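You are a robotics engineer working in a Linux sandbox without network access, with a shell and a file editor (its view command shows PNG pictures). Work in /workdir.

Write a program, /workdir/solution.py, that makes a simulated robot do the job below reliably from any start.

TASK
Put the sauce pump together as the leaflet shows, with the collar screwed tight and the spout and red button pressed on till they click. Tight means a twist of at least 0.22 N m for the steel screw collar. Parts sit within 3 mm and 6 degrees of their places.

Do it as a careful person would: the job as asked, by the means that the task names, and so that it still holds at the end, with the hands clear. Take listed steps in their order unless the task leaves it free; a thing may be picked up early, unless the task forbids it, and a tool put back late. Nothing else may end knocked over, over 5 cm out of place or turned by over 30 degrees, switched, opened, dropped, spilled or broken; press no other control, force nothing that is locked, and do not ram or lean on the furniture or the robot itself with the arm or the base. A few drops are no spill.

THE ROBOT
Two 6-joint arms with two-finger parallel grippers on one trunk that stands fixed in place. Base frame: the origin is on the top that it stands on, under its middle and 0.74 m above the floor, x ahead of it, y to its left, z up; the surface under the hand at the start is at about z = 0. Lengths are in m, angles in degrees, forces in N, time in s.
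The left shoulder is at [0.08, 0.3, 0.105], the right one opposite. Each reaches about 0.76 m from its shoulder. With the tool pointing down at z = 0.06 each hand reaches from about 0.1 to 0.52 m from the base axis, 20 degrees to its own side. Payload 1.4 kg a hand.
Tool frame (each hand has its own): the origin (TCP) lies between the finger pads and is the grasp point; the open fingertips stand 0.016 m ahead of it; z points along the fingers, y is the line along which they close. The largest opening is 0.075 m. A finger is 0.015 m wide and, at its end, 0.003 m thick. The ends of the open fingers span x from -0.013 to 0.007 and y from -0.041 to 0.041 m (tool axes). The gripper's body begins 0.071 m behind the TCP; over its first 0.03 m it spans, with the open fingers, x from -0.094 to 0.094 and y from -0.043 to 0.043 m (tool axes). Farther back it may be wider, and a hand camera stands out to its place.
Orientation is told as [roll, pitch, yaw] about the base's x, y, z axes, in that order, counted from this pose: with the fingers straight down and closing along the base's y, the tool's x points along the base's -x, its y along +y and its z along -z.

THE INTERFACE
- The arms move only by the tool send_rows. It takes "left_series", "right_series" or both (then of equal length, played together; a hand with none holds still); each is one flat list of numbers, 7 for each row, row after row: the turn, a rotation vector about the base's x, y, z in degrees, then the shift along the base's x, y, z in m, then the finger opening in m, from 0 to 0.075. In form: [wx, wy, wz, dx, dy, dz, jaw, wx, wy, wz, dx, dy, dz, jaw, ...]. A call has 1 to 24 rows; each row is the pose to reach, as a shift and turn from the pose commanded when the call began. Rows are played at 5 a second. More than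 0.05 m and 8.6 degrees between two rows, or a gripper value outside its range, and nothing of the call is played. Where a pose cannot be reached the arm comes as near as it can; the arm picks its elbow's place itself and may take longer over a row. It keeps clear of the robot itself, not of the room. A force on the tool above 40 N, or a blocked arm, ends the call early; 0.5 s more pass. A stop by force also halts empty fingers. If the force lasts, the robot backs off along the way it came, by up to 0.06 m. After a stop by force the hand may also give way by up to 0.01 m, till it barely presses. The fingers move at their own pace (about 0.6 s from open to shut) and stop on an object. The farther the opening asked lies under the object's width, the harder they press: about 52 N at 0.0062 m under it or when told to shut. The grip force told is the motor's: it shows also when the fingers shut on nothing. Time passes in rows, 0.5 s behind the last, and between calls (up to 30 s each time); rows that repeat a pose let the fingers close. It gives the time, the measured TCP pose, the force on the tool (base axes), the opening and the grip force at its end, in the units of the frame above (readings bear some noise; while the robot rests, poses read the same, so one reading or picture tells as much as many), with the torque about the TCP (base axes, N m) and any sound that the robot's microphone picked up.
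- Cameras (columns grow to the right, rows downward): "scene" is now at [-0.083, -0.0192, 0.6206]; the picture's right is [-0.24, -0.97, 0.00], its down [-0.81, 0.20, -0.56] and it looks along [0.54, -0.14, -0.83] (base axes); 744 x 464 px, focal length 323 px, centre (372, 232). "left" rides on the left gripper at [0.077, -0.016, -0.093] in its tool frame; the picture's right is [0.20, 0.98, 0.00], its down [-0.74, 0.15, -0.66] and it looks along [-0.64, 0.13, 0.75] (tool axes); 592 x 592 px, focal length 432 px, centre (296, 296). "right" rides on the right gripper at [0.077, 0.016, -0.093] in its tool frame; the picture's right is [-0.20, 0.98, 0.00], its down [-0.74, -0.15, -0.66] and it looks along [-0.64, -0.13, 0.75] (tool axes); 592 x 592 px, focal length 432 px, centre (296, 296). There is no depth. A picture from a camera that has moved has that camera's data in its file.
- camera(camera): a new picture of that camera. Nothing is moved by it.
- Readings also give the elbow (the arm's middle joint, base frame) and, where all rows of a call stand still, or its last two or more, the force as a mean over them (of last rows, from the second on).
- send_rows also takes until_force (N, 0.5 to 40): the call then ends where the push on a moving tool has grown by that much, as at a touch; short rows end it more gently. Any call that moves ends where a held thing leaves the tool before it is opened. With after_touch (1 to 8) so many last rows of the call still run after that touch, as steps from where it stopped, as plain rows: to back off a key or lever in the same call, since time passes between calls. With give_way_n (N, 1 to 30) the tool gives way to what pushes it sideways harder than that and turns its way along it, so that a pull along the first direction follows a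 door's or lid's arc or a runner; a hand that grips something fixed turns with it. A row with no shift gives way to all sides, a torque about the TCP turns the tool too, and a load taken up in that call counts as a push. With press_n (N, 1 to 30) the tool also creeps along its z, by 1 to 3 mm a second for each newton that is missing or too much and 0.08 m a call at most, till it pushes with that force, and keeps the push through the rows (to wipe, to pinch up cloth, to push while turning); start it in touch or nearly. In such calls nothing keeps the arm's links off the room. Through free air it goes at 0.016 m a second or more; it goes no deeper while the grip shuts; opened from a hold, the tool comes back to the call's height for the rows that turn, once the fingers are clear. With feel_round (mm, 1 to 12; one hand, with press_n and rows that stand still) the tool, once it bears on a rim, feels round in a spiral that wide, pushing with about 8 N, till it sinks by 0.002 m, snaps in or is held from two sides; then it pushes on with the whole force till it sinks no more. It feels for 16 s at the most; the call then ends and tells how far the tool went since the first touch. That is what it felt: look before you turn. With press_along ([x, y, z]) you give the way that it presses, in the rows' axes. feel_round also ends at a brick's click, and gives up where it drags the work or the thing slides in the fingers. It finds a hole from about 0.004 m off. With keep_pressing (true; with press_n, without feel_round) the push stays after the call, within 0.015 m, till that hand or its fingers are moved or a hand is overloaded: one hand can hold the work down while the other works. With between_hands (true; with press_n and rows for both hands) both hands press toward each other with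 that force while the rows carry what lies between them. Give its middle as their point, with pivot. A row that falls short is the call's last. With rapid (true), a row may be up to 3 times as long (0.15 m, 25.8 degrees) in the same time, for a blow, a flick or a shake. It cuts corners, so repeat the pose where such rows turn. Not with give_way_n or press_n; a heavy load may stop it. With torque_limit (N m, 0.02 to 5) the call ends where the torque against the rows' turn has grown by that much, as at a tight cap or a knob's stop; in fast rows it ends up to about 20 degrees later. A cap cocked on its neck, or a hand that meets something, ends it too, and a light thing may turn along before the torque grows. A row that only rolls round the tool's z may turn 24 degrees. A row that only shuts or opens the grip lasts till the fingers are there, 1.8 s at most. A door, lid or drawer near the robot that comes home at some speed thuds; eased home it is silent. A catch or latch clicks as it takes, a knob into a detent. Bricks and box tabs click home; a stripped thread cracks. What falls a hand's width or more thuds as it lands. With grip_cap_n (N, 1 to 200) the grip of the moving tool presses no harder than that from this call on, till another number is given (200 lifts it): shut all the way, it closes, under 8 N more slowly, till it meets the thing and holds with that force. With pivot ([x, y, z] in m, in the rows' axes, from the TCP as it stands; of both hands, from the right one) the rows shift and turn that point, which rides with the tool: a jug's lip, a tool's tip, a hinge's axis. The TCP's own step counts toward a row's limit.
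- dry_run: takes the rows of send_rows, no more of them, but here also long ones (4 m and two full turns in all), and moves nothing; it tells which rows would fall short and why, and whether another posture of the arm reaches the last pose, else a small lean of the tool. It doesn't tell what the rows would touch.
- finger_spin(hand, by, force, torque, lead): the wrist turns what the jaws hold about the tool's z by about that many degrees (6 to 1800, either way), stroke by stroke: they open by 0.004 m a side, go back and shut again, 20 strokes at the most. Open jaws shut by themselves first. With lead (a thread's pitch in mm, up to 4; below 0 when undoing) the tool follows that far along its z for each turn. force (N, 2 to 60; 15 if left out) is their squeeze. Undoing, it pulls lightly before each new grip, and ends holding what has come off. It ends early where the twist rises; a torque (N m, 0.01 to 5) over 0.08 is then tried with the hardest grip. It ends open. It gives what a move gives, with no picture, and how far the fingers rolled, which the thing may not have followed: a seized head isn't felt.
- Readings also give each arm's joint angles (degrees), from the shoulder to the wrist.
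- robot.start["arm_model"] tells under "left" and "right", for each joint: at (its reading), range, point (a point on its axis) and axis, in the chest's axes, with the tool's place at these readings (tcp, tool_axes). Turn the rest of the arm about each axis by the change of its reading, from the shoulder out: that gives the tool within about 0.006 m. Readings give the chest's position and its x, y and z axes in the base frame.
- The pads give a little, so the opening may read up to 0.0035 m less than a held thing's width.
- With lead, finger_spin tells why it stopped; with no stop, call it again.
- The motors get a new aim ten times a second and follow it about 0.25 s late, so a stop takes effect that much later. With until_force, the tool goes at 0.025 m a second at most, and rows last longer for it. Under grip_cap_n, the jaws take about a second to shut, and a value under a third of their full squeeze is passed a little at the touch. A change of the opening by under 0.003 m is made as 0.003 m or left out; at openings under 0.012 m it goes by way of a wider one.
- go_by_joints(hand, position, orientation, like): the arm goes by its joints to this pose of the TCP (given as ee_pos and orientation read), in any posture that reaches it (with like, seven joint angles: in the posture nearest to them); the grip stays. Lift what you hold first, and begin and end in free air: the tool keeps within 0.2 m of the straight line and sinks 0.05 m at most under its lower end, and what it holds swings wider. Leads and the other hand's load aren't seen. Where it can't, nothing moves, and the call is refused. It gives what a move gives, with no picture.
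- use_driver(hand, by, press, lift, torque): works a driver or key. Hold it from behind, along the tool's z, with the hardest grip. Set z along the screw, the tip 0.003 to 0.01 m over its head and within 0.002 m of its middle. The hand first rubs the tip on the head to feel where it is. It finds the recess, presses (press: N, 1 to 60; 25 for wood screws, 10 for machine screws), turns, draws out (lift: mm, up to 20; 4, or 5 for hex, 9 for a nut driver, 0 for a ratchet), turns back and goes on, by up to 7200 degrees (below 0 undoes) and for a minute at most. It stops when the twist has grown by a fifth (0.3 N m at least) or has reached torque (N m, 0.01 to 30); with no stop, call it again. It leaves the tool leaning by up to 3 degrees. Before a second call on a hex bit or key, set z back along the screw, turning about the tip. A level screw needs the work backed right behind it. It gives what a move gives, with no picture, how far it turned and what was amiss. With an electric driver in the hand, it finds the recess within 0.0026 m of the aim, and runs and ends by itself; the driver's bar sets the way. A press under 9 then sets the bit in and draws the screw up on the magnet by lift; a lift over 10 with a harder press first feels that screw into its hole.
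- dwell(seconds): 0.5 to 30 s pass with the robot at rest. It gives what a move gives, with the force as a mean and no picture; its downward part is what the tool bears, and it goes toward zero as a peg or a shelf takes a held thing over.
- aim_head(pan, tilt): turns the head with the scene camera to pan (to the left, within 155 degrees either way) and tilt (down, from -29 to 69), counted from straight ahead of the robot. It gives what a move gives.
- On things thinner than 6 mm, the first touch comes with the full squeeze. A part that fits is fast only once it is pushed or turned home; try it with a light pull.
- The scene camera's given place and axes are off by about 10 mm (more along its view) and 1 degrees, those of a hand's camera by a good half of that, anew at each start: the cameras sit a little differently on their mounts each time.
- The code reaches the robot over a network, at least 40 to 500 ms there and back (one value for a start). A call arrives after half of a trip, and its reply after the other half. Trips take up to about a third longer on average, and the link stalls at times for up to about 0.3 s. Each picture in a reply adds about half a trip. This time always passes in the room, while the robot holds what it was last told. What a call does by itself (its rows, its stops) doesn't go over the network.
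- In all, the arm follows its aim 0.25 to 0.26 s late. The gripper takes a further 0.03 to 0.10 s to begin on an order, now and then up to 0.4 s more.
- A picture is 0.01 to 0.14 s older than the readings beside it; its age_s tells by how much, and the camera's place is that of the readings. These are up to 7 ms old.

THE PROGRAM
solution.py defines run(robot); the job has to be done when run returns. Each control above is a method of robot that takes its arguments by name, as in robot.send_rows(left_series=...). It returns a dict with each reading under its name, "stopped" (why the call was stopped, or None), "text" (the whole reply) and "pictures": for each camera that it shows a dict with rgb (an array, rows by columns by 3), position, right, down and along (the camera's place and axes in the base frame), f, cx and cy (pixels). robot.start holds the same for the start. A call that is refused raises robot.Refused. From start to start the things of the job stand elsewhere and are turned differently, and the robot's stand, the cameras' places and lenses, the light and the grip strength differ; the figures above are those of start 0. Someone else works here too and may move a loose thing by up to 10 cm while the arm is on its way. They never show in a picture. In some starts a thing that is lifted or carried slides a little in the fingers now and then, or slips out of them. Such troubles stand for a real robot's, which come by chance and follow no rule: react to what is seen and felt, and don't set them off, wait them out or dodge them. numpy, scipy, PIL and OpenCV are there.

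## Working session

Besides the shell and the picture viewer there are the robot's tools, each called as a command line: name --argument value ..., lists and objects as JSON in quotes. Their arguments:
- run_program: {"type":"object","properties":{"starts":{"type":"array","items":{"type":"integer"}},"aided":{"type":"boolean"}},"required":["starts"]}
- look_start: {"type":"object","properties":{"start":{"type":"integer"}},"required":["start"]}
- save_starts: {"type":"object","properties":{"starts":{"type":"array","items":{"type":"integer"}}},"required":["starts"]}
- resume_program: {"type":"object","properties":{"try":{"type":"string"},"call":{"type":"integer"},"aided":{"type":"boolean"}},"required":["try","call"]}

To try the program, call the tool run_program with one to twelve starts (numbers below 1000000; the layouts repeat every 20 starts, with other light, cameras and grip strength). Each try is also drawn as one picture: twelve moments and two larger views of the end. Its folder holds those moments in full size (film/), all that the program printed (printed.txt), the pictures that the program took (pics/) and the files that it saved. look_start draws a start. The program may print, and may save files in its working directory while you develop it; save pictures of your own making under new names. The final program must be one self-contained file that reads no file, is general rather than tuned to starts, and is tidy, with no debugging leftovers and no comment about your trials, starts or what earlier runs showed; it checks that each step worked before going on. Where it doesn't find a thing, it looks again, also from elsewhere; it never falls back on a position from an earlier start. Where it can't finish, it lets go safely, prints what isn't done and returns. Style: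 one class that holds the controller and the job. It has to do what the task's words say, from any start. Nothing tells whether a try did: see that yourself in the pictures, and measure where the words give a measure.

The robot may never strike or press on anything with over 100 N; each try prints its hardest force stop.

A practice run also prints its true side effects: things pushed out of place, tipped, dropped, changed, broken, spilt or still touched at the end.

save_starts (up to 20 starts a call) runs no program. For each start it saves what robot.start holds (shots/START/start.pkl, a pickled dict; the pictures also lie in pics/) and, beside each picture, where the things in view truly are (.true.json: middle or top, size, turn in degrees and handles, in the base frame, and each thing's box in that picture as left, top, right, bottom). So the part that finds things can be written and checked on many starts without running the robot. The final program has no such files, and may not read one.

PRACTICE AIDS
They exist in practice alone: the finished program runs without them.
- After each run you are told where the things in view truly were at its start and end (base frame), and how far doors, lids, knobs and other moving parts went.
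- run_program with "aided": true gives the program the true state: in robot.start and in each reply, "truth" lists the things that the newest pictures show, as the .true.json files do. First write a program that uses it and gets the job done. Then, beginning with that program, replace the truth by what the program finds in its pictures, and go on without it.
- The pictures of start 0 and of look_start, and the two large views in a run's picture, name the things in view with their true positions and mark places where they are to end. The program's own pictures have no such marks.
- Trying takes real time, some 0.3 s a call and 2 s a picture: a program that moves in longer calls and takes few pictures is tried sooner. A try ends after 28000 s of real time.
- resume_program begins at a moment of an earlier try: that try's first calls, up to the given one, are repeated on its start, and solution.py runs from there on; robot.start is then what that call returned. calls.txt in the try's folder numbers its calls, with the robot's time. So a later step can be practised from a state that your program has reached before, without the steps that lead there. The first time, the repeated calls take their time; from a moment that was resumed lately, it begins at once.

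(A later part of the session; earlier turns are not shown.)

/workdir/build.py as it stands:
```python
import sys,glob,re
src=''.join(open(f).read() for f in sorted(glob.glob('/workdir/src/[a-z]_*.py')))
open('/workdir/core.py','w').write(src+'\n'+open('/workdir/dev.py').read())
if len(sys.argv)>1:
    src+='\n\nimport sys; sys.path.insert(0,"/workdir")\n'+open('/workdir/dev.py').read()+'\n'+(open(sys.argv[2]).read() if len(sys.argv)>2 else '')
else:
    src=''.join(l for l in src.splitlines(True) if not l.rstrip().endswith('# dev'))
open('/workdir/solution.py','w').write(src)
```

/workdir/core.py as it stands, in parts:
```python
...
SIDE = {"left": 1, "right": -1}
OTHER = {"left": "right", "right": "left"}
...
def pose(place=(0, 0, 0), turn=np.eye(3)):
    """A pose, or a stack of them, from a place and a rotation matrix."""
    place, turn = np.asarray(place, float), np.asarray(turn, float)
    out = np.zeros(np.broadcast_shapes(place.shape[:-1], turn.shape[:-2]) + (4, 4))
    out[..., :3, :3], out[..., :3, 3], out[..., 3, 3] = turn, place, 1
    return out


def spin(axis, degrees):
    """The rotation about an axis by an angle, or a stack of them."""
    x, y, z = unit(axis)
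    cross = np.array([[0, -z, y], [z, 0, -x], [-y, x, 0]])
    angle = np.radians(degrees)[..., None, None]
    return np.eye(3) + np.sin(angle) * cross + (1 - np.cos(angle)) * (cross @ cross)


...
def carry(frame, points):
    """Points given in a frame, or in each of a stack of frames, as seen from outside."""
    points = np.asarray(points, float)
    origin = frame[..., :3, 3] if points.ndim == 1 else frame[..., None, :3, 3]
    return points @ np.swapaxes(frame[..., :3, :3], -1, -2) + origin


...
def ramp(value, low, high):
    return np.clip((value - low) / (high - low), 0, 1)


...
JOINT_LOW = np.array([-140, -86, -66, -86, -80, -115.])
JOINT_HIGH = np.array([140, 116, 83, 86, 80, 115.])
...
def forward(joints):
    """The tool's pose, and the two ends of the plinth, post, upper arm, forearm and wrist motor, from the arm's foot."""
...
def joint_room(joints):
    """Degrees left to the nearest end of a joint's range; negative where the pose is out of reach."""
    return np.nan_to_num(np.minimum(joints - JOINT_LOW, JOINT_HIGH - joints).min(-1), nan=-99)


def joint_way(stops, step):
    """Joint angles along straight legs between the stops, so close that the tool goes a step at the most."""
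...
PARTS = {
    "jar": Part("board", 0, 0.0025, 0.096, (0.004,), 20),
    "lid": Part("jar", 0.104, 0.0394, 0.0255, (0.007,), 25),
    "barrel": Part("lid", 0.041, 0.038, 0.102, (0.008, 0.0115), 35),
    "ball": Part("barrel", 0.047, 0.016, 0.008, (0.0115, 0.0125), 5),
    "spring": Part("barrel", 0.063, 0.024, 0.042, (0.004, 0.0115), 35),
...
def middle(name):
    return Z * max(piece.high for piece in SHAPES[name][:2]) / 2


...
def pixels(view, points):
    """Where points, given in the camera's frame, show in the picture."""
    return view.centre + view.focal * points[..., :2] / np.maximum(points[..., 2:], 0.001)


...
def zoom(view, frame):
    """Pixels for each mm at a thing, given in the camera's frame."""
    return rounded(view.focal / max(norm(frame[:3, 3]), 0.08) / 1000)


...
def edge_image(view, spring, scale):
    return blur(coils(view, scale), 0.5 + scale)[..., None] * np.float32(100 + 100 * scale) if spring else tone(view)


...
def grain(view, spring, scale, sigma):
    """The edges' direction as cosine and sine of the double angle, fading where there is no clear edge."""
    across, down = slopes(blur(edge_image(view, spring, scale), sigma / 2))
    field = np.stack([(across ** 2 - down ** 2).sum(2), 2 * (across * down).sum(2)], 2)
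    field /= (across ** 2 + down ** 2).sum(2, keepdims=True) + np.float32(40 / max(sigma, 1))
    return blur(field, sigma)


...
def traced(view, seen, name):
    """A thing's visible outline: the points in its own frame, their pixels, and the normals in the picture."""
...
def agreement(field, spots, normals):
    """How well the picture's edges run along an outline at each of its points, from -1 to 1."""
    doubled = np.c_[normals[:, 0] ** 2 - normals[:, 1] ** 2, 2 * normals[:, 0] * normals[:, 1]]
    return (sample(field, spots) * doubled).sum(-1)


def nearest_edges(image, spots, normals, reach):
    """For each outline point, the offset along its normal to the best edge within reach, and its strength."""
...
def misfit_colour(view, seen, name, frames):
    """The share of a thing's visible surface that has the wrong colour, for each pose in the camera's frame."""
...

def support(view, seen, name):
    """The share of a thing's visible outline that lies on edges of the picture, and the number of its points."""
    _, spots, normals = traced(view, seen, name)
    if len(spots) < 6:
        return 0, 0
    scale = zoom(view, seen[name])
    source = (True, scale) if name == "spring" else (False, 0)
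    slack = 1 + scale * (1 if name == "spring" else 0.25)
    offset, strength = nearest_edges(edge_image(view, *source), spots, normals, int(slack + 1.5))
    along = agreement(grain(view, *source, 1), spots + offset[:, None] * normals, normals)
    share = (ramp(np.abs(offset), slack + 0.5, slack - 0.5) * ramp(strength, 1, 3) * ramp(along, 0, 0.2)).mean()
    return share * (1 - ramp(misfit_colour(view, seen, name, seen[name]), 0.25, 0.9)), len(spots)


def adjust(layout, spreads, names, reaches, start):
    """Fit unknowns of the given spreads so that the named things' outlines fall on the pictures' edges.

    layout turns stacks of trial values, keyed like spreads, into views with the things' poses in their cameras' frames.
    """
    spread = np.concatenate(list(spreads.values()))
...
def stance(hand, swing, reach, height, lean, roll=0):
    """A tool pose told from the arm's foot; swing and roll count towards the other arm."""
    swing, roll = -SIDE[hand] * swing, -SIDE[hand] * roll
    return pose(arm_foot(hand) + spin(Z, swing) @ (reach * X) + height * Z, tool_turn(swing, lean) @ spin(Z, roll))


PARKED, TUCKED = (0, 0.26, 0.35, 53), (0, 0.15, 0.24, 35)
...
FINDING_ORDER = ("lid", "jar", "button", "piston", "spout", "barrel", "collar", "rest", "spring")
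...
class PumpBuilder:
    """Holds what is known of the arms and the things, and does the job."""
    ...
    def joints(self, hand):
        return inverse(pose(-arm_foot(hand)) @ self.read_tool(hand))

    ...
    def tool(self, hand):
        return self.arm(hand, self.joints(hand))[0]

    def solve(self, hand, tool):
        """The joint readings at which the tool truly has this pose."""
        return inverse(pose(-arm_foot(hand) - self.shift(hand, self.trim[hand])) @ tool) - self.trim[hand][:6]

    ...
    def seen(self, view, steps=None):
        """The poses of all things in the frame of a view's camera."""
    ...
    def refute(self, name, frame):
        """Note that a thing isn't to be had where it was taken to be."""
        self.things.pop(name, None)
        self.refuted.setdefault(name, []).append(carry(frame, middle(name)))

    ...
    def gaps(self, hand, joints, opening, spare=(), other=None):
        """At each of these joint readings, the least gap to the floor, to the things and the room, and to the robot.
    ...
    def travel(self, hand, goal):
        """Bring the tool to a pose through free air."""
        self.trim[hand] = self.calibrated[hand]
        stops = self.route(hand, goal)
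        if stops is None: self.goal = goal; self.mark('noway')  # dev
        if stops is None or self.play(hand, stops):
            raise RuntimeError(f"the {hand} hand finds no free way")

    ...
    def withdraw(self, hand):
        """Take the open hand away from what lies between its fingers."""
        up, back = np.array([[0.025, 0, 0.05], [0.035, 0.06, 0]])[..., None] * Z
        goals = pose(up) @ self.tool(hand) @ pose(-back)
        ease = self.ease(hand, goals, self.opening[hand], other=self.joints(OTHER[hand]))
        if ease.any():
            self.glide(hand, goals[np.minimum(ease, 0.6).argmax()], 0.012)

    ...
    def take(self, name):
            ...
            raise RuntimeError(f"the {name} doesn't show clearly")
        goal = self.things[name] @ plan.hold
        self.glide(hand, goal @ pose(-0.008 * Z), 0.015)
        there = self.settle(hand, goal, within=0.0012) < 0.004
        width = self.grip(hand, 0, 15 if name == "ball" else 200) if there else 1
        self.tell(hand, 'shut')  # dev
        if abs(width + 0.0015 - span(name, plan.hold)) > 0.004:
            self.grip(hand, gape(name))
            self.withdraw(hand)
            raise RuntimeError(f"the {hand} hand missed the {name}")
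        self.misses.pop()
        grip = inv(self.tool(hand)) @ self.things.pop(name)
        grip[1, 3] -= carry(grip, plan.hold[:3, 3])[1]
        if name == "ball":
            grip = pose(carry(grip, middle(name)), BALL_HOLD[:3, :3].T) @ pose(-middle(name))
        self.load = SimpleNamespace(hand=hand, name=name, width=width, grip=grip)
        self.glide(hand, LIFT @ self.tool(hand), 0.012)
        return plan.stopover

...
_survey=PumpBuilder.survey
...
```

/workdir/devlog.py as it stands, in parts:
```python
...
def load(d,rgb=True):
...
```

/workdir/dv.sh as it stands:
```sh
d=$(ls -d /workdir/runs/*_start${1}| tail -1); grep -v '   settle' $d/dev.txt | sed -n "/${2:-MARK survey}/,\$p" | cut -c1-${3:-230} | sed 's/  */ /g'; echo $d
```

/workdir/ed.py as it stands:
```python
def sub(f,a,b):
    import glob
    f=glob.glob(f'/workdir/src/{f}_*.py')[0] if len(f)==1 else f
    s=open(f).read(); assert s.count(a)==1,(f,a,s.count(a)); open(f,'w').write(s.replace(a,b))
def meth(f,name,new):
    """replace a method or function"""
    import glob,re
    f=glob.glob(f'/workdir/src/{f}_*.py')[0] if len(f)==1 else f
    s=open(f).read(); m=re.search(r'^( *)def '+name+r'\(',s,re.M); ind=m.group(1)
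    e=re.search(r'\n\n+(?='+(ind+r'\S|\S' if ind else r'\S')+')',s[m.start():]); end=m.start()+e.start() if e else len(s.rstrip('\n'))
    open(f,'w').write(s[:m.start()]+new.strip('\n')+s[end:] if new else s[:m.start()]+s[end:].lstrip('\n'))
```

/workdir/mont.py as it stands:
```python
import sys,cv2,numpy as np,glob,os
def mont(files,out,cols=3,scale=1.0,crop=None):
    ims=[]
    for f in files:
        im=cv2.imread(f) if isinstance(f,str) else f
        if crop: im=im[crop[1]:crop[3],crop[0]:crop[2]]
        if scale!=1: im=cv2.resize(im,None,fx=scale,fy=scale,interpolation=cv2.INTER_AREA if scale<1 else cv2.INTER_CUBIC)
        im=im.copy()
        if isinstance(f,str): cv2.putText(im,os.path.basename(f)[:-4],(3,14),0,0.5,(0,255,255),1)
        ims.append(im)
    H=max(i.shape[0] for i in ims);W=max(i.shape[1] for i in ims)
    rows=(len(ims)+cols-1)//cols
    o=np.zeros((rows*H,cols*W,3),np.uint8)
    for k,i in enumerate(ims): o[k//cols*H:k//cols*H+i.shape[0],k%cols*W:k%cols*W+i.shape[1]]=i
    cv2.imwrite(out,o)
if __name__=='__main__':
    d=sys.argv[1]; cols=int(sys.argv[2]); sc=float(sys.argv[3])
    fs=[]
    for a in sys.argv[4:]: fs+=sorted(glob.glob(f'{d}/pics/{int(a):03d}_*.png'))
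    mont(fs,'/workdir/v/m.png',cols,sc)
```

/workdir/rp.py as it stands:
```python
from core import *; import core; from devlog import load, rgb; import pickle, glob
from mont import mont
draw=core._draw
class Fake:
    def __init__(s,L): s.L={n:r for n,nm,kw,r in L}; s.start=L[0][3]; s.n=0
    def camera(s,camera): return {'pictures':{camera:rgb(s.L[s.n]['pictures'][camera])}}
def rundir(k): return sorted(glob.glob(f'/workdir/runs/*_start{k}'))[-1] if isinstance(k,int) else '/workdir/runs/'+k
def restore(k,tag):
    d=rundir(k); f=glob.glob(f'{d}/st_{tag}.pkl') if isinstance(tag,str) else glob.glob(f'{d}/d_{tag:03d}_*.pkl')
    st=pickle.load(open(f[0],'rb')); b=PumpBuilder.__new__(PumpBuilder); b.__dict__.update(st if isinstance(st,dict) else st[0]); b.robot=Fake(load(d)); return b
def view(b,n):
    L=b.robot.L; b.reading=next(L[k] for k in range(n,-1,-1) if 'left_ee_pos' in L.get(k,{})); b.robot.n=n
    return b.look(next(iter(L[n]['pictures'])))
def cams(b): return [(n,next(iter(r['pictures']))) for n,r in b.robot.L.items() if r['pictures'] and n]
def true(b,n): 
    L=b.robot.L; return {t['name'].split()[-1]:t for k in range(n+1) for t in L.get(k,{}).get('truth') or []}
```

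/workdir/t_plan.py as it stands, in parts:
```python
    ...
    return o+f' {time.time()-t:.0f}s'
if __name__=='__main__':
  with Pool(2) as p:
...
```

View /workdir/v/m.png

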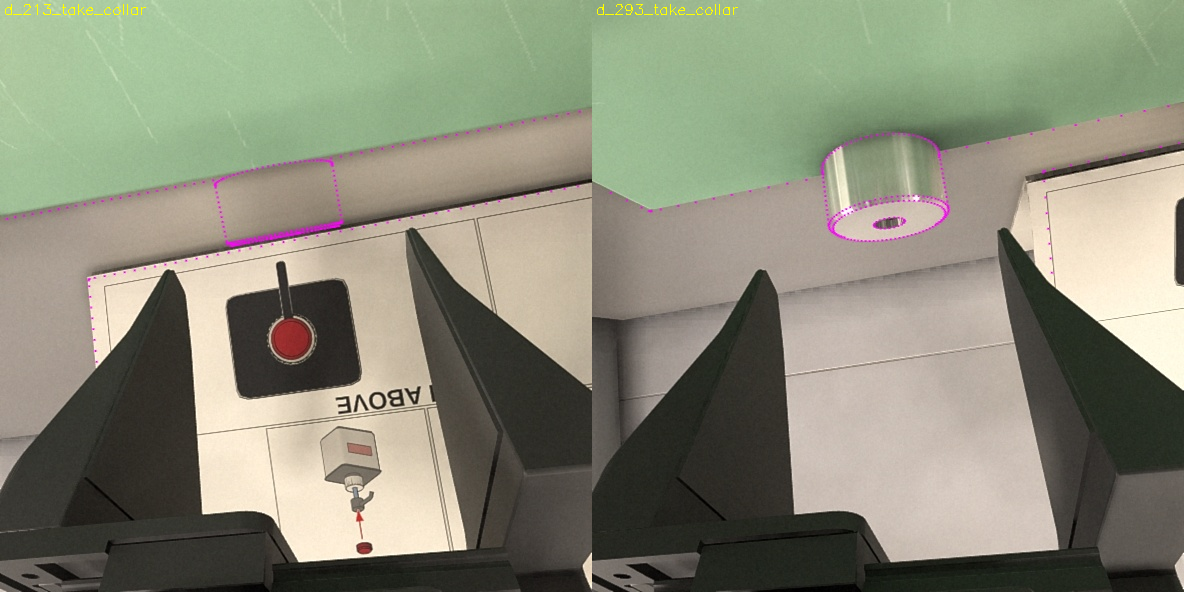

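```bash
cd /workdir && export OMP_NUM_THREADS=1 OPENBLAS_NUM_THREADS=1 && cat > t2.py <<'E'
from rp import *
import sys,re
from multiprocessing import Pool
cv2.setNumThreads(1)
def sup(view,seen,name):
    _, spots, normals = traced(view, seen, name)
    if len(spots) < 6: return 0,0,0
    scale = zoom(view, seen[name])
    source = (True, scale) if name == "spring" else (False, 0)
    slack = 1 + scale * (1 if name == "spring" else 0.25)
    offset, strength = nearest_edges(edge_image(view, *source), spots, normals, int(slack + 1.5))
    along = agreement(grain(view, *source, 1), spots + offset[:, None] * normals, normals)
    good = (ramp(np.abs(offset), slack + 0.5, slack - 0.5) * ramp(strength, 1, 3) * ramp(along, 0, 0.2))
    w=(normals @ spin(Z,np.arange(0,180,15))[:,:2,0].T)**4
    sh=(good@w+3*good.mean())/(w.sum(0)+3)
    return good.mean(), sh.min(), len(spots)
def one(d):
    out=[]; R=Fake(load(d))
    for f in sorted(glob.glob(d+'/d_*_take_*.pkl'))+sorted(glob.glob(d+'/d_*_survey.pkl')):
        st,vs=pickle.load(open(f,'rb')); b=PumpBuilder.__new__(PumpBuilder); b.__dict__.update(st); b.robot=R
        for v0 in vs:
            v=view(b,v0['n']); v.play=v0['play']
            for name in ([f[:-4].split('_')[-1]] if 'take' in f else [n for n in b.things if n in FINDING_ORDER]):
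                s=sup(v,b.seen(v),name)
                if s[2]>12: out.append((d[-8:],f.split('/')[-1][2:5],v.camera,'take' in f,name,*s))
    return out
if __name__=='__main__':
    with Pool(2) as p: res=sum(p.map(one,sorted(glob.glob('/workdir/runs/03[78]_*'))),[])
    pickle.dump(res,open('v/sup.pkl','wb'))
    for kind in ('take','scene','hand'):
      for name in (*FINDING_ORDER,'ball'):
        r=[x for x in res if x[4]==name and x[5]>0.4 and ('take' if x[3] else 'scene' if x[2]=='scene' else 'hand')==kind]
        if r: print(kind,name,len(r),'share',np.percentile([100*x[5] for x in r],[0,10,50]).astype(int),'ratio',np.sort([100*x[6]/x[5] for x in r]).astype(int)[:10])
E
python3 t2.py
```

```text
take lid 23 share [70 73 79] ratio [81 89 89 90 90 91 91 91 92 93]
take jar 10 share [76 76 80] ratio [81 85 88 88 91 92 92 93 94 98]
take button 22 share [86 89 93] ratio [92 93 93 93 94 94 94 94 94 95]
take piston 22 share [79 83 89] ratio [65 73 75 76 78 79 81 83 83 83]
take spout 35 share [42 80 84] ratio [76 79 79 80 80 82 84 84 84 84]
take barrel 25 share [64 69 75] ratio [64 65 66 69 74 75 75 76 76 77]
take collar 32 share [46 62 80] ratio [ 7  9  9 10 10 10 11 80 91 92]
take spring 26 share [64 69 88] ratio [51 55 58 62 74 82 84 87 88 90]
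take ball 20 share [67 82 93] ratio [83 84 85 89 90 91 91 91 92 92]
scene lid 21 share [74 84 86] ratio [83 84 86 86 86 87 87 89 91 91]
scene jar 21 share [63 65 71] ratio [82 87 88 89 90 91 91 91 91 92]
scene button 21 share [67 71 81] ratio [88 90 92 92 92 92 92 93 94 94]
scene piston 21 share [49 63 72] ratio [74 76 76 78 78 81 82 82 84 86]
scene spout 19 share [55 63 68] ratio [57 61 67 70 71 71 72 73 74 77]
scene barrel 21 share [65 72 84] ratio [77 77 79 79 80 80 81 81 81 81]
scene collar 19 share [66 71 80] ratio [90 90 91 92 92 92 92 92 92 93]
scene rest 21 share [76 80 86] ratio [84 91 91 91 91 91 91 92 92 92]
scene spring 21 share [76 80 88] ratio [73 81 84 85 87 90 90 90 91 93]
hand lid 32 share [41 76 82] ratio [69 85 85 87 89 89 90 90 90 91]
hand jar 28 share [58 67 81] ratio [54 68 71 78 79 79 79 84 87 87]
hand button 10 share [62 63 84] ratio [83 84 85 87 93 94 95 97 97 97]
hand piston 31 share [51 63 85] ratio [46 61 71 74 81 81 81 81 81 82]
hand spout 12 share [42 49 66] ratio [46 51 52 57 77 82 86 86 87 88]
hand barrel 14 share [71 73 81] ratio [57 65 66 68 68 76 81 82 83 83]
hand collar 19 share [41 49 72] ratio [16 27 28 72 75 77 82 82 82 85]
hand rest 6 share [85 89 98] ratio [ 90  94  98  99  99 100]
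hand spring 8 share [72 73 81] ratio [77 81 92 94 94 97 97 98]
```

```bash
cd /workdir && export OMP_NUM_THREADS=1 OPENBLAS_NUM_THREADS=1 && python3 - <<'E'
from ed import *
meth('b','support','''
def support(view, seen, name):
    """The share of a thing's visible outline that lies on edges of the picture, and the number of its points.

    Edges that run only one way may belong to anything, so the direction with the least support limits the share.
    """
    _, spots, normals = traced(view, seen, name)
    if len(spots) < 6:
        return 0, 0
    scale = zoom(view, seen[name])
    source = (True, scale) if name == "spring" else (False, 0)
    slack = 1 + scale * (1 if name == "spring" else 0.25)
    offset, strength = nearest_edges(edge_image(view, *source), spots, normals, int(slack + 1.5))
    along = agreement(grain(view, *source, 1), spots + offset[:, None] * normals, normals)
    good = ramp(np.abs(offset), slack + 0.5, slack - 0.5) * ramp(strength, 1, 3) * ramp(along, 0, 0.2)
    facing = (normals @ spin(Z, np.arange(0, 180, 15))[:, :2, 0].T) ** 4
    share = min(good.mean(), 2 * ((good @ facing + 3 * good.mean()) / (facing.sum(0) + 3)).min())
    return share * (1 - ramp(misfit_colour(view, seen, name, seen[name]), 0.25, 0.9)), len(spots)
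''')
sub('g','''            self.withdraw(hand)
            raise RuntimeError(f"the {hand} hand missed the {name}")''','''            self.withdraw(hand)
            if width < 0.003 and name != "jar":
                self.refute(name, self.things[name])
            raise RuntimeError(f"the {hand} hand missed the {name}")''')
E
python3 build.py; sed -n '186,198p' runs/038_start111/dev.txt | cut -c1-200; cat > t1.py <<'E'
from rp import *
b=restore('038_start111','noway'); L=b.robot.L; b.reading=L[500]
for h in SIDE: print(h,b.joints(h),b.tool(h)[:3,3]*1000)
print(b.goal[:3,3]*1000,b.solve('left',b.goal), b.things['jar'][:3,3]*1000,b.daring)
for j in (b.joints('left'),b.solve('left',b.goal)): print(b.gaps('left',j[None],0,other=b.joints('right')).T*1000)
for n in range(486,501): 
    r=L[n]
    if 'left_ee_pos' in r: print(n,np.array(r['left_ee_pos'])*1000,np.array(r['right_ee_pos'])*1000,r['stopped'])
E
python3 t1.py
```

```text
[482 913s] push 6 [  1.   -3.4 185.1] tcp [348.3  43.4 217.7] F [0.2 0.5 8.1] T [-2. -3.  2.] w 31.0 g 52 | 
[483 915s] push 12 [  0.9  -4.4 183.6] tcp [348.1  42.6 216.2] F [ 0.9  0.4 13.2] T [ 4. -3.  0.] w 31.0 g 52 | 
[484 916s] push 16 [  0.6  -5.9 181.3] tcp [347.5  41.3 214. ] F [ 0.5  0.1 16.7] T [ 1. -2.  0.] w 31.0 g 52 | heard: snap
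[489 922s] align 0.4 0.81 [  0.5  -2.  185.3]
[489 922s] MARK spout wall 2106 cpu 139 mem 524
[489 922s] take button left 0.67 lean 50 False
[493 933s] seen 0.53 [0.  0.2 0. ] [ 0.1  0.2  0.2  0.3  0.2  0.2  0.4 -0.1 -1.3]
[493 933s] find button left 39 [ 222.3 -305.6   12. ]
[499 943s] shut tcp [ 223.1 -297.2   28.8] F [-0.1  0.2  0.5] T [-2. -4. -3.] w 38.3 g 52 | 
[500 945s] MARK noway wall 2138 cpu 143 mem 524
[500 945s] TROUBLE button the left hand finds no free way
[500 945s] MARK trouble_500 wall 2138 cpu 143 mem 524
[500 945s] MARK noway wall 2142 cpu 147 mem 524
left [-69.6  50.2 -29.4  23.8 -24.9  16.9] [ 218.4 -293.7   47.8]
right [  0.6 -23.8  -8.7  68.   -0.3   2.8] [ 319.8 -297.8  349.1]
[320. 300. 350.] [  1.4 -22.7  -9.7  69.4  -2.8  -2.5] [348.   49.4  12. ] 0
[[ 19.4 261.2  19.4]]
[[210.5 212.2 136.9]]
486 [204.6 121.8 294.9] [342.   46.4 221.2] None
487 [204.6 121.7 294.9] [337.6  10.7 268.3] None
490 [204.6 121.7 295. ] [ 317.7 -295.8  354.2] None
491 [ 231.1 -249.7   72.6] [ 317.7 -295.9  354.1] None
494 [ 218.8 -288.4   41.3] [ 317.7 -296.   354. ] None
495 [ 218.8 -296.2   37.1] [ 317.7 -296.   354. ] None
496 [ 219.9 -295.8   36. ] [ 317.7 -296.   353.9] None
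497 [ 219.8 -295.8   36.3] [ 317.7 -296.   353.9] None
498 [ 218.4 -294.6   36.2] [ 317.7 -296.   353.9] None
499 [ 218.3 -294.4   36.1] [ 317.7 -296.   353.9] None
500 [ 216.7 -289.8   51.1] [ 317.7 -296.   353.8] None
```

```bash
cd /workdir && export OMP_NUM_THREADS=1 OPENBLAS_NUM_THREADS=1 && python3 - <<'E'
from ed import *
meth('e','route','''
    def crowding(self, hand, stops):
        """How crowded the way through these joint readings is: 0 with ample room, over 1 if it may touch something."""
        way = joint_way([self.joints(hand), *stops], 0.012)
        places = forward(way)[0][:, :3, 3]
        gaps = self.gaps(hand, way, self.opening[hand], other=self.joints(OTHER[hand]))
        need = np.minimum(gaps[:, :1] + 0.15 * norm(places - places[0], axis=1),
                          np.maximum(gaps[:, -1:], 0) + 0.15 * norm(places - places[-1], axis=1))
        touch = np.maximum(np.minimum(need - 0.01, [[0.012], [0.012], [0]]) - gaps, 0).sum()
        return 1 + touch if touch else max((np.minimum(need - 0.002, [[0.03], [0.03], [0.015]]) - gaps).max(), 0)

    def route(self, hand, goal, patience=0):
        """Joint readings by way of which the arm gets to a tool pose clear of everything, or None.

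        Where no usual way is free, the best one is bent at random, so many times at the most.
        """
        ends = np.array([self.joints(hand), self.solve(hand, goal)])
        if joint_room(ends[1]) < 0:
            return None
        above = np.clip(self.solve(hand, pose(0.12 * Z) @ np.array([self.tool(hand), goal])), JOINT_LOW, JOINT_HIGH)
        rises = [(self.solve(hand, stance(hand, *posture)) - ends) * (0, 1, 1, 1, 1, 0) for posture in (PARKED, TUCKED)]
        least, best = np.inf, None
        for rise, shares in product([*rises, np.nan_to_num(above - ends)], sorted(product((0, 0.2, 0.5, 1), repeat=2), key=sum)):
            stops = np.vstack([ends + rise * np.array(shares)[:, None], ends[1]])
            least, best = min((least, best), (self.crowding(hand, stops), stops), key=lambda way: way[0])
            if least == 0:
                return stops
        best = np.array([(ends[0] + best[0]) / 2, best[0], (best[0] + best[1]) / 2, *best[1:]])
        for _ in range(patience * (least > 1)):
            bend = np.outer([*self.chance.integers(2, size=4), 0], self.chance.normal(size=6)) * self.chance.choice((3, 8, 20))
            stops = np.clip(best + bend, JOINT_LOW, JOINT_HIGH)
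            least, best = min((least, best), (self.crowding(hand, stops), stops), key=lambda way: way[0])
            if least < 0.005:
                break
        return best if least < 1 else None
''')
sub('f','''        stops = self.route(hand, goal)
''','''        stops = self.route(hand, goal, 300)
''')
E
python3 build.py; cat > t1.py <<'E'
from rp import *
import time
b=restore('038_start111','noway'); L=b.robot.L; b.reading=L[500]
for k in range(4):
    t=time.time(); s=b.route('left',b.goal,300); print(s is not None and (b.crowding('left',s)*1000,s.round().tolist()),time.time()-t)
E
python3 t1.py
```

```text
(2.1022234182037947, [[-71.0, 18.0, 5.0, 52.0, -21.0, 23.0], [-55.0, 5.0, -4.0, 58.0, -6.0, 28.0], [-46.0, -22.0, 15.0, 72.0, -22.0, 6.0], [-9.0, -31.0, 9.0, 77.0, -19.0, -12.0], [1.0, -23.0, -10.0, 69.0, -3.0, -2.0]]) 3.284454345703125
(0, [[-60.0, 18.0, 8.0, 31.0, -31.0, 9.0], [-59.0, -9.0, 18.0, 40.0, -19.0, 6.0], [-36.0, -22.0, 2.0, 61.0, -9.0, 24.0], [9.0, -33.0, 10.0, 72.0, -5.0, 6.0], [1.0, -23.0, -10.0, 69.0, -3.0, -2.0]]) 4.130367755889893
(0.9431228649952293, [[-57.0, 28.0, -12.0, 55.0, -19.0, -13.0], [-70.0, 8.0, -5.0, 48.0, -7.0, 18.0], [-22.0, -15.0, -3.0, 83.0, -13.0, -23.0], [18.0, -26.0, -4.0, 86.0, 0.0, -31.0], [1.0, -23.0, -10.0, 69.0, -3.0, -2.0]]) 5.319504022598267
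(3.127672792482668, [[-69.0, 17.0, 11.0, 14.0, -17.0, 45.0], [-75.0, -2.0, 19.0, 26.0, -13.0, 39.0], [-34.0, -9.0, -12.0, 60.0, -10.0, 5.0], [-6.0, -21.0, -11.0, 52.0, 1.0, -2.0], [1.0, -23.0, -10.0, 69.0, -3.0, -2.0]]) 3.3658502101898193
```

```bash
cd /workdir && sh dv.sh 102 "MARK jar" 260 | head -14; echo; sh dv.sh 127 "MARK piston" 210 | grep -v "steps\|idle\|twist\|screw" | head -62
```

```text
[26 33s] MARK jar wall 294 cpu 16 mem 494
[26 33s] take lid left 0.96 lean 25 False
[29 51s] seen 0.77 [0.6 0.2 0. ] [ 0.1 -0. -0.1 -0.1 -0.4 -0.2 2. -2.3 1.6]
[36 63s] STOPPED tcp [438.4 307.4 64.1] F [ 0.1 -0.7 0. ] T [ 5. -2. 2.] w 68.8 g 0 | stops so far: 1, the hardest at 41 N stopped in row 4 (left hand): the force on the tool passed its limit at 41 N (the readings are from after the stop); the commanded pos
[37 65s] shut tcp [435.6 302.5 60.6] F [-0.7 -0.1 12.2] T [ 41. -10. 4.] w 68.8 g 0 | stops so far: 1, the hardest at 41 N
[39 68s] TROUBLE lid the left hand missed the lid
[39 68s] MARK trouble_39 wall 343 cpu 18 mem 494
[41 71s] find lid scene 77 [411.3 352.1 12. ]
[41 71s] take lid left 0.99 lean 25 False
[44 76s] seen 0.83 [-0.1 0.2 0. ] [-0.1 -0.2 -0.2 -0.3 -0.8 -0.3 0.5 -2.4 0.6]
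[47 82s] shut tcp [407.9 351.8 42.2] F [-0.4 -0.5 0.1] T [4. 4. 0.] w 38.1 g 60 | stops so far: 1, the hardest at 41 N
[49 87s] watch right 0.99 60.0 40.0 0.34 0.97
[53 90s] sight grip [ 1.7 -0.5 -1.3] [ 0.5 -0.4 0.1] jar [-0. -0.3] tool [ 2.9 -0.5 -0.8] [75 57 76 60 76 60] at [ -2.9 -1.8 133.2]
[59 97s] sight grip [-0.1 -0. 0.1] [-0.1 -0.1 0. ] jar [0.1 0. ] tool [-0.5 0. -0.2] [76 74 82 56 82 56] at [ -2. 1.4 118.6]

[321 530s] MARK piston wall 1014 cpu 161 mem 623
[321 530s] take collar right 0.95 lean 40 False
[325 539s] find spout scene 0 False
[325 539s] seen 0.83 [-0.1 -0.7 0. ] [ 0.4 -0. 0.3 0.5 0.4 -0.3 0.2 3.5 -1.6]
[328 545s] shut tcp [ 297.1 -441.6 31.5] F [-0.8 0.6 0.6] T [ 1. -4. 1.] w 48.2 g 59 | 
[330 550s] watch left 0.98 -70.0 50.0 0.27 0.94
[332 554s] find spout scene 5 [353.1 284.1 0. ]
[334 554s] sight grip [-2.8 0.2 2.4] [ 0.1 0.4 -0.1] jar [-0.1 0.2] tool [-2.9 1.5 -0.2] [73 62 92 88 76 84] at [ -0.9 -2.2 216.2]
[338 559s] sight grip [ 0.6 0.2 -0.6] [-0.1 0.1 0. ] jar [-0.2 0.3] tool [ 0.9 0. -0.5] [ 76 80 100 92 79 86] at [ 1. 0. 201.1]
[339 565s] lower [ 1.8 -2.3 168.8][0.4 0.4] tcp [ 282.5 -114.6 200.1] F [-0.2 0.1 0.2] T [2. 5. 0.] w 48.2 g 59 | 
[341 565s] sight grip [ 0.6 0.4 -0.7] [-0.1 0.2 0. ] jar [ 0.7 -0.5] tool [-1.5 -1.9 1. ] [70 19 83 63 76 87] at [ 2. 1.3 169.9]
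[346 571s] sight grip [ 0.2 0.1 -0.2] [-0. -0. 0.] jar [0.3 0.1] tool [ 0. -0.3 -0.3] [75 39 5 16 71 80] at [ 1.4 0. 151.2]
[347 574s] lower [ 1.9 -4.5 148. ][-0.3 2.2] tcp [ 286.1 -113.9 178.9] F [-1.5 -0.4 5.6] T [-9. 8. 0.] w 48.2 g 59 | 
[348 575s] lower [ 1.7 -2. 154.4][-0. 0.2] tcp [ 284.6 -114.9 185.5] F [-0.3 -0.6 -1.6] T [3. 1. 2.] w 48.2 g 59 | 
[349 577s] lower [ 3.8 -4. 147.8][-0.3 2.1] tcp [ 284.7 -112.5 178.7] F [-0.7 -0.6 5.5] T [-13. 12. -5.] w 48.2 g 58 | 
[350 578s] lower [ 2.2 -1. 153.7][-0. 0.1] tcp [ 283.5 -114.9 184.8] F [-0.8 -0.1 -2.2] T [-2. -4. -4.] w 48.2 g 59 | 
[351 580s] lower [ -0. -4.7 147.7][-0.4 2.1] tcp [ 287.2 -115.4 178.6] F [-2.7 -0.1 6.1] T [-6. 6. -5.] w 48.2 g 59 | 
[352 582s] lower [ 2.2 -3. 152.3][-0.2 -0.2] tcp [ 285.3 -113.9 183.4] F [ 0.8 0.8 -1.6] T [-3. 3. 1.] w 48.2 g 58 | 
[353 584s] lower [ 1.8 -0.1 146.5][-0.3 2. ] tcp [ 282.4 -116.1 177.4] F [-3. -1.8 5.4] T [-8. 3. -3.] w 48.2 g 58 | 
[354 585s] lower [ 2.3 -0.7 151.8][-0.3 0.2] tcp [ 283.2 -115. 182.9] F [0.1 0.8 0.8] T [-4. 3. -4.] w 48.2 g 59 | 
[355 587s] lower [ 3.2 -4.4 147.3][-0.5 1.8] tcp [ 285.5 -112.7 178.2] F [-2. -2.2 6.3] T [-18. 8. -6.] w 48.2 g 59 | 
[356 588s] lower [ 2. -2.2 152.7][-0.2 0.1] tcp [ 284.6 -114.5 183.8] F [ 0.2 -0.1 -0.7] T [-2. -2. -2.] w 48.2 g 59 | 
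[356 588s] TROUBLE collar the collar is stuck above its place
[356 588s] MARK trouble_356 wall 1180 cpu 171 mem 623
[360 596s] find spout scene 0 False
[361 599s] watch left 0.97 -60.0 50.0 0.27 0.99
[363 602s] find spout scene 0 False
[365 602s] sight grip [-0.7 -0.2 0.7] [ 0.1 2.2 -0. ] jar [0.4 0.4] tool [-2. 0.4 -0.8] [72 47 78 86 69 86] at [ -0.4 1.8 217.5]
[368 607s] sight grip [-0. -0. 0.] [-0. 0. 0.] jar [0.1 0. ] tool [-0.1 -0. -0.6] [71 46 95 96 80 85] at [ 1.3 -0.5 201. ]
[369 613s] lower [ 0.6 -2. 167.4][0.1 0.3] tcp [ 284. -116.4 198.3] F [-0.2 0.2 -0.1] T [2. 1. 2.] w 47.8 g 58 | 
[371 613s] sight grip [ 0.1 0. -0.1] [ 0. -0. -0.] jar [ 0.2 -0.3] tool [-0.8 -0.8 1.9] [69 22 76 6 74 83] at [ 0.7 -0.6 169.3]
[376 619s] sight grip [-0. 0. -0.1] [ 0.1 -0.2 -0.1] jar [ 0. -0.3] tool [-0.7 0.3 -0.3] [74 17 0 0 72 83] at [ 1.3 0. 150.9]
[377 621s] lower [ 1. -4.6 147.8][-0.3 2.5] tcp [ 286. -115.7 178.3] F [-0.6 -1.1 4.2] T [-8. 3. 1.] w 48.0 g 57 | 
[378 622s] lower [ 1.4 -2.3 153.4][-0.1 0.2] tcp [ 284.5 -116.1 184.2] F [-0.5 0.2 -1.2] T [ 3. -2. 2.] w 47.8 g 57 | 
[379 625s] lower [ 3.8 -4.7 147.2][-0.2 2.2] tcp [ 284.7 -113.2 177.8] F [-1.9 -2.7 5.1] T [-9. 3. 3.] w 47.8 g 58 | 
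[380 626s] lower [ 1.3 -2.5 153.1][-0.4 0.2] tcp [ 284.7 -116.1 183.9] F [-0.4 -0.7 -3.2] T [ 3. -3. 5.] w 47.8 g 57 | 
[381 628s] lower [ 0.2 -3.9 146.9][-0.6 2.2] tcp [ 285.9 -116.7 177.4] F [-1.9 -1.9 5.4] T [-8. 8. 2.] w 47.8 g 56 | 
[382 629s] lower [ 2. -2.4 149.9][-0.2 0.2] tcp [ 284.2 -115.5 180.7] F [-0.3 -0.5 -0.6] T [2. 0. 2.] w 47.8 g 57 | 
[383 632s] lower [ 1.3 -1.1 145.6][-0.3 1.3] tcp [ 283.2 -117. 176.3] F [-1.6 -1.2 5. ] T [-7. 8. 0.] w 47.8 g 57 | 
[384 633s] lower [ -0.7 -2.4 150.6][-0.5 0.1] tcp [ 285.6 -117.9 181.4] F [-0.2 0.1 -1.4] T [2. 0. 0.] w 47.8 g 57 | 
[385 635s] lower [ 1.4 -5. 146.4][-0.7 1.6] tcp [ 286.4 -115.1 177. ] F [-2.3 -1.2 5.9] T [-9. 5. 0.] w 47.8 g 57 | 
[386 636s] lower [ 1.4 -2.2 150. ][-0.5 0.1] tcp [ 284.4 -116.2 180.8] F [ 1.1 0.4 -1.1] T [ 1. 0. -1.] w 47.8 g 57 | 
[386 636s] TROUBLE collar the collar is stuck above its place
[386 636s] MARK trouble_386 wall 1350 cpu 178 mem 623
[390 644s] find spout scene 0 False
[393 650s] down tcp [ 362.7 -354.5 34.5] F [0.3 0.6 1.6] T [ 2. -1. -2.] w 47.8 g 57 | 
[394 651s] relaxed tcp [ 364.1 -355.2 35.6] F [-0.1 0.5 -0.7] T [1. 2. 0.] w 47.8 g 58 | 
[396 654s] take collar right 0.96 lean 35 False
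[399 657s] seen 0.81 [2.5 0.4 0. ] [-0.2 0. 0.2 0.1 0.4 0.3 -4.2 1.4 -1.5]
[402 662s] shut tcp [ 365.1 -351.3 34.4] F [ 1.4 -0.6 1.6] T [ 3. 12. 3.] w 47.8 g 59 | 
[403 664s] TROUBLE collar the collar slipped out of the right hand
[403 664s] MARK trouble_403 wall 1400 cpu 181 mem 623
[405 667s] find spout scene 0 False
[406 667s] find collar scene 26 [ 366.7 -353. 12. ]
[406 667s] take collar right 0.96 lean 35 False
[409 672s] seen 0.87 [1. 0.9 0. ] [ 0.2 -0. 0.2 0.2 0.3 0. -1.3 0.6 -1.9]
[413 679s] shut tcp [ 364.7 -352.1 32. ] F [ 0.1 -0. 0.3] T [3. 6. 1.] w 47.6 g 60 | 
[415 684s] watch left 1.0 -60.0 50.0 0.3 0.98
[417 687s] find spout scene 5 [248.8 279. 4.3]
[419 687s] sight grip [-0.3 0.2 0.3] [ 0. 0.1 -0.1] jar [0.6 0.2] tool [-0.9 0.5 0.5] [76 68 90 90 82 87] at [ -2.3 0.4 217.6]
[422 693s] sight grip [-0.2 -0.1 0.2] [ 0. -0.1 -0. ] jar [-0.1 0.4] tool [ 0.4 -0.3 -0.3] [72 66 98 93 78 87] at [ 0.4 0.1 200.7]
[423 698s] lower [ 1.7 -0.7 166.9][0.1 0.1] tcp [ 285.5 -113.4 199. ] F [ 0.5 -0.6 -0.1] T [ 0. -1. 3.] w 47.6 g 59 | 
```

```bash
cd /workdir && export OMP_NUM_THREADS=1 OPENBLAS_NUM_THREADS=1 && cat > t1.py <<'E'
from rp import *
b=restore('038_start127',346)
for n in (338,341,346,371,376,422,425,429,430):
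    t=true(b,n); j=np.array(t['jar']['centre'])
    print(n,[(k,((np.array(t[k]['centre'])-j)*1000).round().tolist(),t[k]['tilt']) for k in ('lid','barrel','piston','collar')],t['jar']['yaw'])
print(t['collar'])
mont(['runs/038_start127/d_346_sight_collar.jpg'],'v/m.png',1)
E
python3 t1.py; sh dv.sh 127 "423 698" 210 | head -6; grep -h -c "stuck above" runs/03[4-8]*/dev.txt | tr '\n' ' '
```

```text
338 [('lid', [0.0, 1.0, 65.0], 0), ('barrel', [0.0, 1.0, 38.0], 0), ('piston', [0.0, 1.0, 102.0], 0), ('collar', [-1.0, 0.0, 158.0], 7)] 120.0
341 [('lid', [0.0, 1.0, 65.0], 0), ('barrel', [0.0, 1.0, 38.0], 0), ('piston', [1.0, 2.0, 102.0], 1), ('collar', [2.0, 3.0, 125.0], 0)] 120.0
346 [('lid', [0.0, 1.0, 65.0], 0), ('barrel', [0.0, 1.0, 38.0], 0), ('piston', [2.0, 2.0, 103.0], 4), ('collar', [4.0, 3.0, 107.0], 0)] 120.0
371 [('lid', [0.0, 2.0, 65.0], 0), ('barrel', [1.0, 2.0, 38.0], 0), ('piston', [2.0, 2.0, 102.0], 3), ('collar', [4.0, 3.0, 125.0], 0)] 120.0
376 [('lid', [0.0, 2.0, 65.0], 0), ('barrel', [1.0, 2.0, 38.0], 0), ('piston', [2.0, 3.0, 103.0], 3), ('collar', [4.0, 3.0, 106.0], 0)] 120.0
422 [('lid', [0.0, 2.0, 65.0], 0), ('barrel', [1.0, 2.0, 38.0], 0), ('piston', [0.0, 2.0, 102.0], 0), ('collar', [-1.0, 0.0, 157.0], 7)] 120.0
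425 [('lid', [0.0, 2.0, 65.0], 0), ('barrel', [1.0, 2.0, 38.0], 0), ('piston', [0.0, 2.0, 102.0], 0), ('collar', [1.0, 3.0, 122.0], 0)] 120.0
429 [('lid', [0.0, 2.0, 65.0], 0), ('barrel', [1.0, 2.0, 38.0], 0), ('piston', [1.0, 3.0, 102.0], 2), ('collar', [2.0, 4.0, 106.0], 0)] 120.0
430 [('lid', [0.0, 2.0, 65.0], 0), ('barrel', [1.0, 2.0, 38.0], 0), ('piston', [1.0, 3.0, 102.0], 2), ('collar', [2.0, 4.0, 107.0], 1)] 120.0
{'name': 'steel screw collar', 'centre': [0.292, -0.109, 0.175], 'size': [0.049, 0.049, 0.026], 'yaw': 52.0, 'tilt': 1, 'foot_top_z': [0.161, 0.188]}
[423 698s] lower [ 1.7 -0.7 166.9][0.1 0.1] tcp [ 285.5 -113.4 199. ] F [ 0.5 -0.6 -0.1] T [ 0. -1. 3.] w 47.6 g 59 | 
[425 698s] sight grip [ 0.3 0.1 -0.3] [-0.1 0.2 0. ] jar [ 0.3 -0.1] tool [-0.7 -0.7 0.8] [74 36 0 65 72 86] at [ 1.9 1. 167.7]
[432 706s] sight grip [ 0.2 0.1 -0.2] [-0. 0.1 0. ] jar [ 0.1 -0.5] tool [-0.7 -0.1 -0. ] [78 34 74 0 83 87] at [ 2.2 -0. 151.8]
[433 709s] lower [ 1.7 0. 139.6][-0.1 0.9] tcp [ 285.7 -114.4 171.5] F [-1.2 -1. 3.6] T [-2. 0. -4.] w 47.6 g 59 | 
[434 710s] lower [ 0.9 2.9 135.7][ 0.1 -0.4] tcp [ 284. -116.2 167.7] F [-0.7 -1.1 5.7] T [-1. 6. -6.] w 47.6 g 59 | 
[437 714s] stroke left 7.5 11 50
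0 0 0 0 0 0 0 0 0 0 0 0 0 0 0 1 0 0 0 0 0 0 1 0 0 0 0 0 0 0 0 0 0 0 0 2 
```

View /workdir/v/m.png

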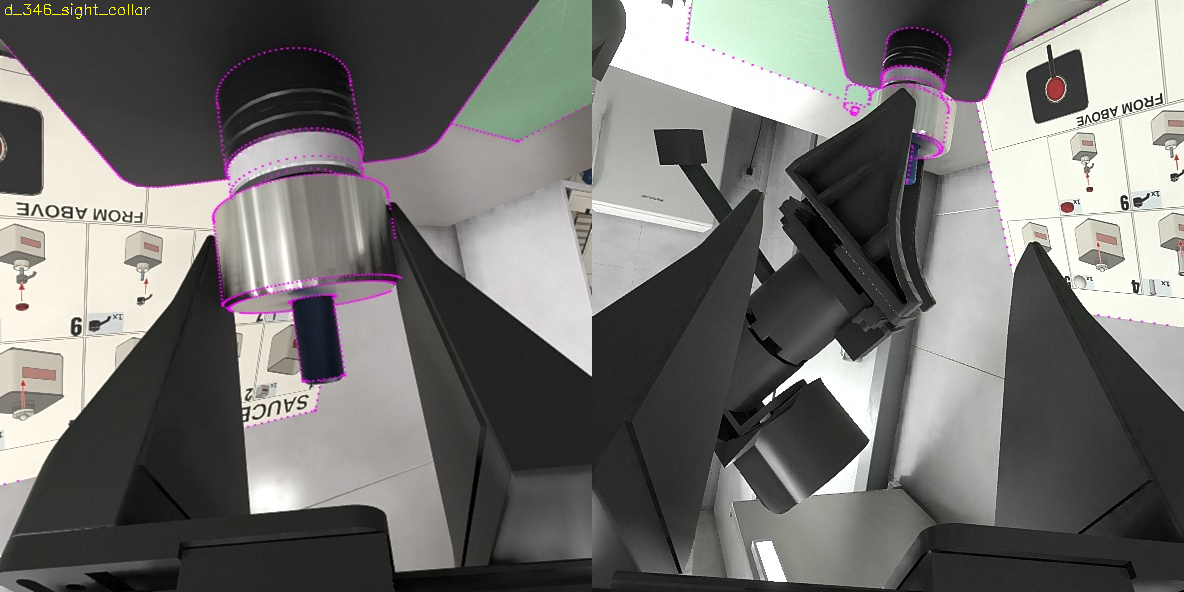

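```bash
cd /workdir && export OMP_NUM_THREADS=1 OPENBLAS_NUM_THREADS=1 && cat > t1.py <<'E'
from rp import *
ims=[]
for n in (338,341,346):
    b=restore('038_start127',n); v=view(b,n)
    ims.append(draw(b,v,sc=3)[30*3:260*3,250*3:400*3])
mont(ims,'v/m.png',3)
E
python3 t1.py
```

```text
(no output)
```

View /workdir/v/m.png

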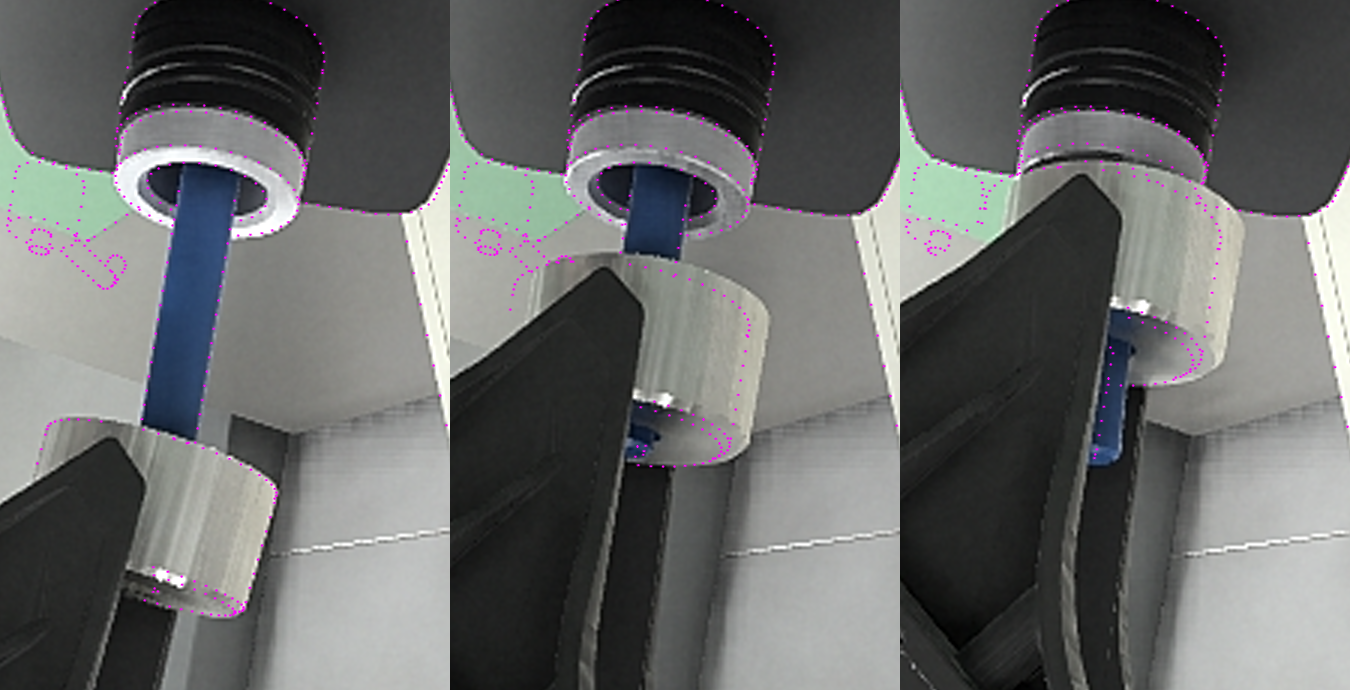

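```bash
cd /workdir && export OMP_NUM_THREADS=1 OPENBLAS_NUM_THREADS=1 && cat > t_sight.py <<'E'
from rp import *
import sys,re,time
from multiprocessing import Pool
cv2.setNumThreads(1)
def err(b,n):
    t=true(b,n); name=b.load.name
    yaw=t['jar']['yaw']; d=np.array(t[name]['centre'])-t['jar']['centre']
    J=b.things['jar']; F=b.tool(b.load.hand)@b.load.grip
    c={'spout':np.array([0,-0.031,0.017])}.get(name,middle(name))
    return (carry(F,c)-carry(J,middle('jar'))-d)*1000
def one(d):
    out=[]; R=Fake(load(d)); last=None
    for f in sorted(glob.glob(d+'/d_*_sight_*.pkl')):
        st,vs=pickle.load(open(f,'rb')); b=PumpBuilder.__new__(PumpBuilder); b.__dict__.update(st); b.robot=R
        n=vs[-1]['n']; b.reading=R.L[n] if 'left_ee_pos' in R.L[n] else next(R.L[k] for k in range(n,-1,-1) if 'left_ee_pos' in R.L[k])
        out.append((d[-12:],n,b.load.name,err(b,n)))
    return out
if __name__=='__main__':
    with Pool(2) as p: res=sum(p.map(one,sorted(glob.glob('/workdir/runs/03[78]_*'))),[])
    for name in list(PARTS)[1:]:
        e=np.array([x[3] for x in res if x[2]==name]); h=norm(e[:,:2],axis=1)
        print(name,len(e),'xy',np.percentile(h,[50,90,97,100]),'z',np.percentile(e[:,2],[0,10,50,90,100]),[(x[0][-3:],x[1]) for x in res if x[2]==name and norm(x[3][:2])>2.8][:12] if name!='spout' else '')
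E
python3 t_sight.py
```

```text
lid 93 xy [0.8 2.1 4.1 5.2] z [-2.1 -0.6  0.2  0.9  1.6] [('119', 81), ('105', 53), ('105', 56), ('127', 94), ('127', 98), ('127', 102)]
barrel 73 xy [1.  3.5 4.2 4.5] z [-1.1 -0.6  0.4  1.5  2.6] [('104', 118), ('104', 122), ('104', 125), ('104', 129), ('104', 138), ('108', 88), ('108', 93), ('108', 98), ('108', 105)]
ball 66 xy [2.  5.6 6.9 7. ] z [-3.6 -1.6  0.3  1.7  4.8] [('106', 106), ('108', 140), ('108', 143), ('108', 149), ('117', 140), ('110', 97), ('110', 101), ('110', 105), ('110', 109), ('111', 137), ('111', 141), ('111', 144)]
spring 88 xy [ 1.6  3.4 10.  16.7] z [-0.7  0.3  1.3  3.5  5.3] [('116', 131), ('109', 192), ('109', 206), ('109', 214), ('109', 218), ('109', 234), ('109', 243), ('109', 247), ('109', 256), ('111', 161), ('113', 157), ('113', 163)]
piston 52 xy [1.2 2.3 2.7 3.9] z [-0.5  0.5  1.2  1.8  2.4] [('105', 171), ('105', 179)]
collar 106 xy [1.3 3.8 4.6 5.1] z [-0.8  0.4  1.   1.8  2.7] [('116', 184), ('116', 190), ('116', 209), ('116', 216), ('116', 219), ('116', 224), ('102', 205), ('102', 212), ('109', 356), ('109', 361), ('113', 232), ('115', 211)]
spout 58 xy [1.6 2.7 3.2 3.2] z [-0.2  0.4  1.2  1.8  2.3] 
button 49 xy [1.5 2.2 2.2 2.4] z [0.1 0.5 1.1 1.9 2.5] []
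```

```bash
cd /workdir && export OMP_NUM_THREADS=1 OPENBLAS_NUM_THREADS=1 && cat > t1.py <<'E'
from rp import *
from t_sight import err
import sys
def crops(k,n,half=110,sc=1.5):
    d=rundir(k); st,vs=pickle.load(open(glob.glob(f'{d}/d_{n:03d}_*.pkl')[0],'rb')); b=restore(k,n); out=[]
    for v0 in vs:
        v=view(b,v0['n']); c=pixels(v,carry(b.seen(v)[b.load.name],np.zeros(3)))
        im=cv2.copyMakeBorder(draw(b,v,sc=2),*[400]*4,cv2.BORDER_CONSTANT); x,y=(c*2+400).astype(int)
        out.append(cv2.resize(im[y-2*half:y+2*half,x-2*half:x+2*half],(330,330),interpolation=cv2.INTER_AREA) if v.camera==b.load.hand else cv2.resize(im[y-half*5//4:y+half*5//4,x-half*5//4:x+half*5//4],(330,330)))
    print(k,n,err(b,n)); return out
if __name__=='__main__':
    ims=[]
    for a in sys.argv[1:]:
        k,n=map(int,a.split('/')); ims+=crops(k,n)
    mont(ims,'v/m.png',4)
E
cp t1.py t_crop.py; python3 t_crop.py 108/143 110/101 104/122 108/93 116/190 127/98
```

```text
108 143 [ 5.6  1.4 -1. ]
110 101 [ 2.9 -4.6 -2.5]
104 122 [ 2.8  3.1 -0.9]
108 93 [ 3.4 -2.3 -0.7]
116 190 [-2.4 -2.5  2. ]
127 98 [-1.5  4.1 -0.7]
```

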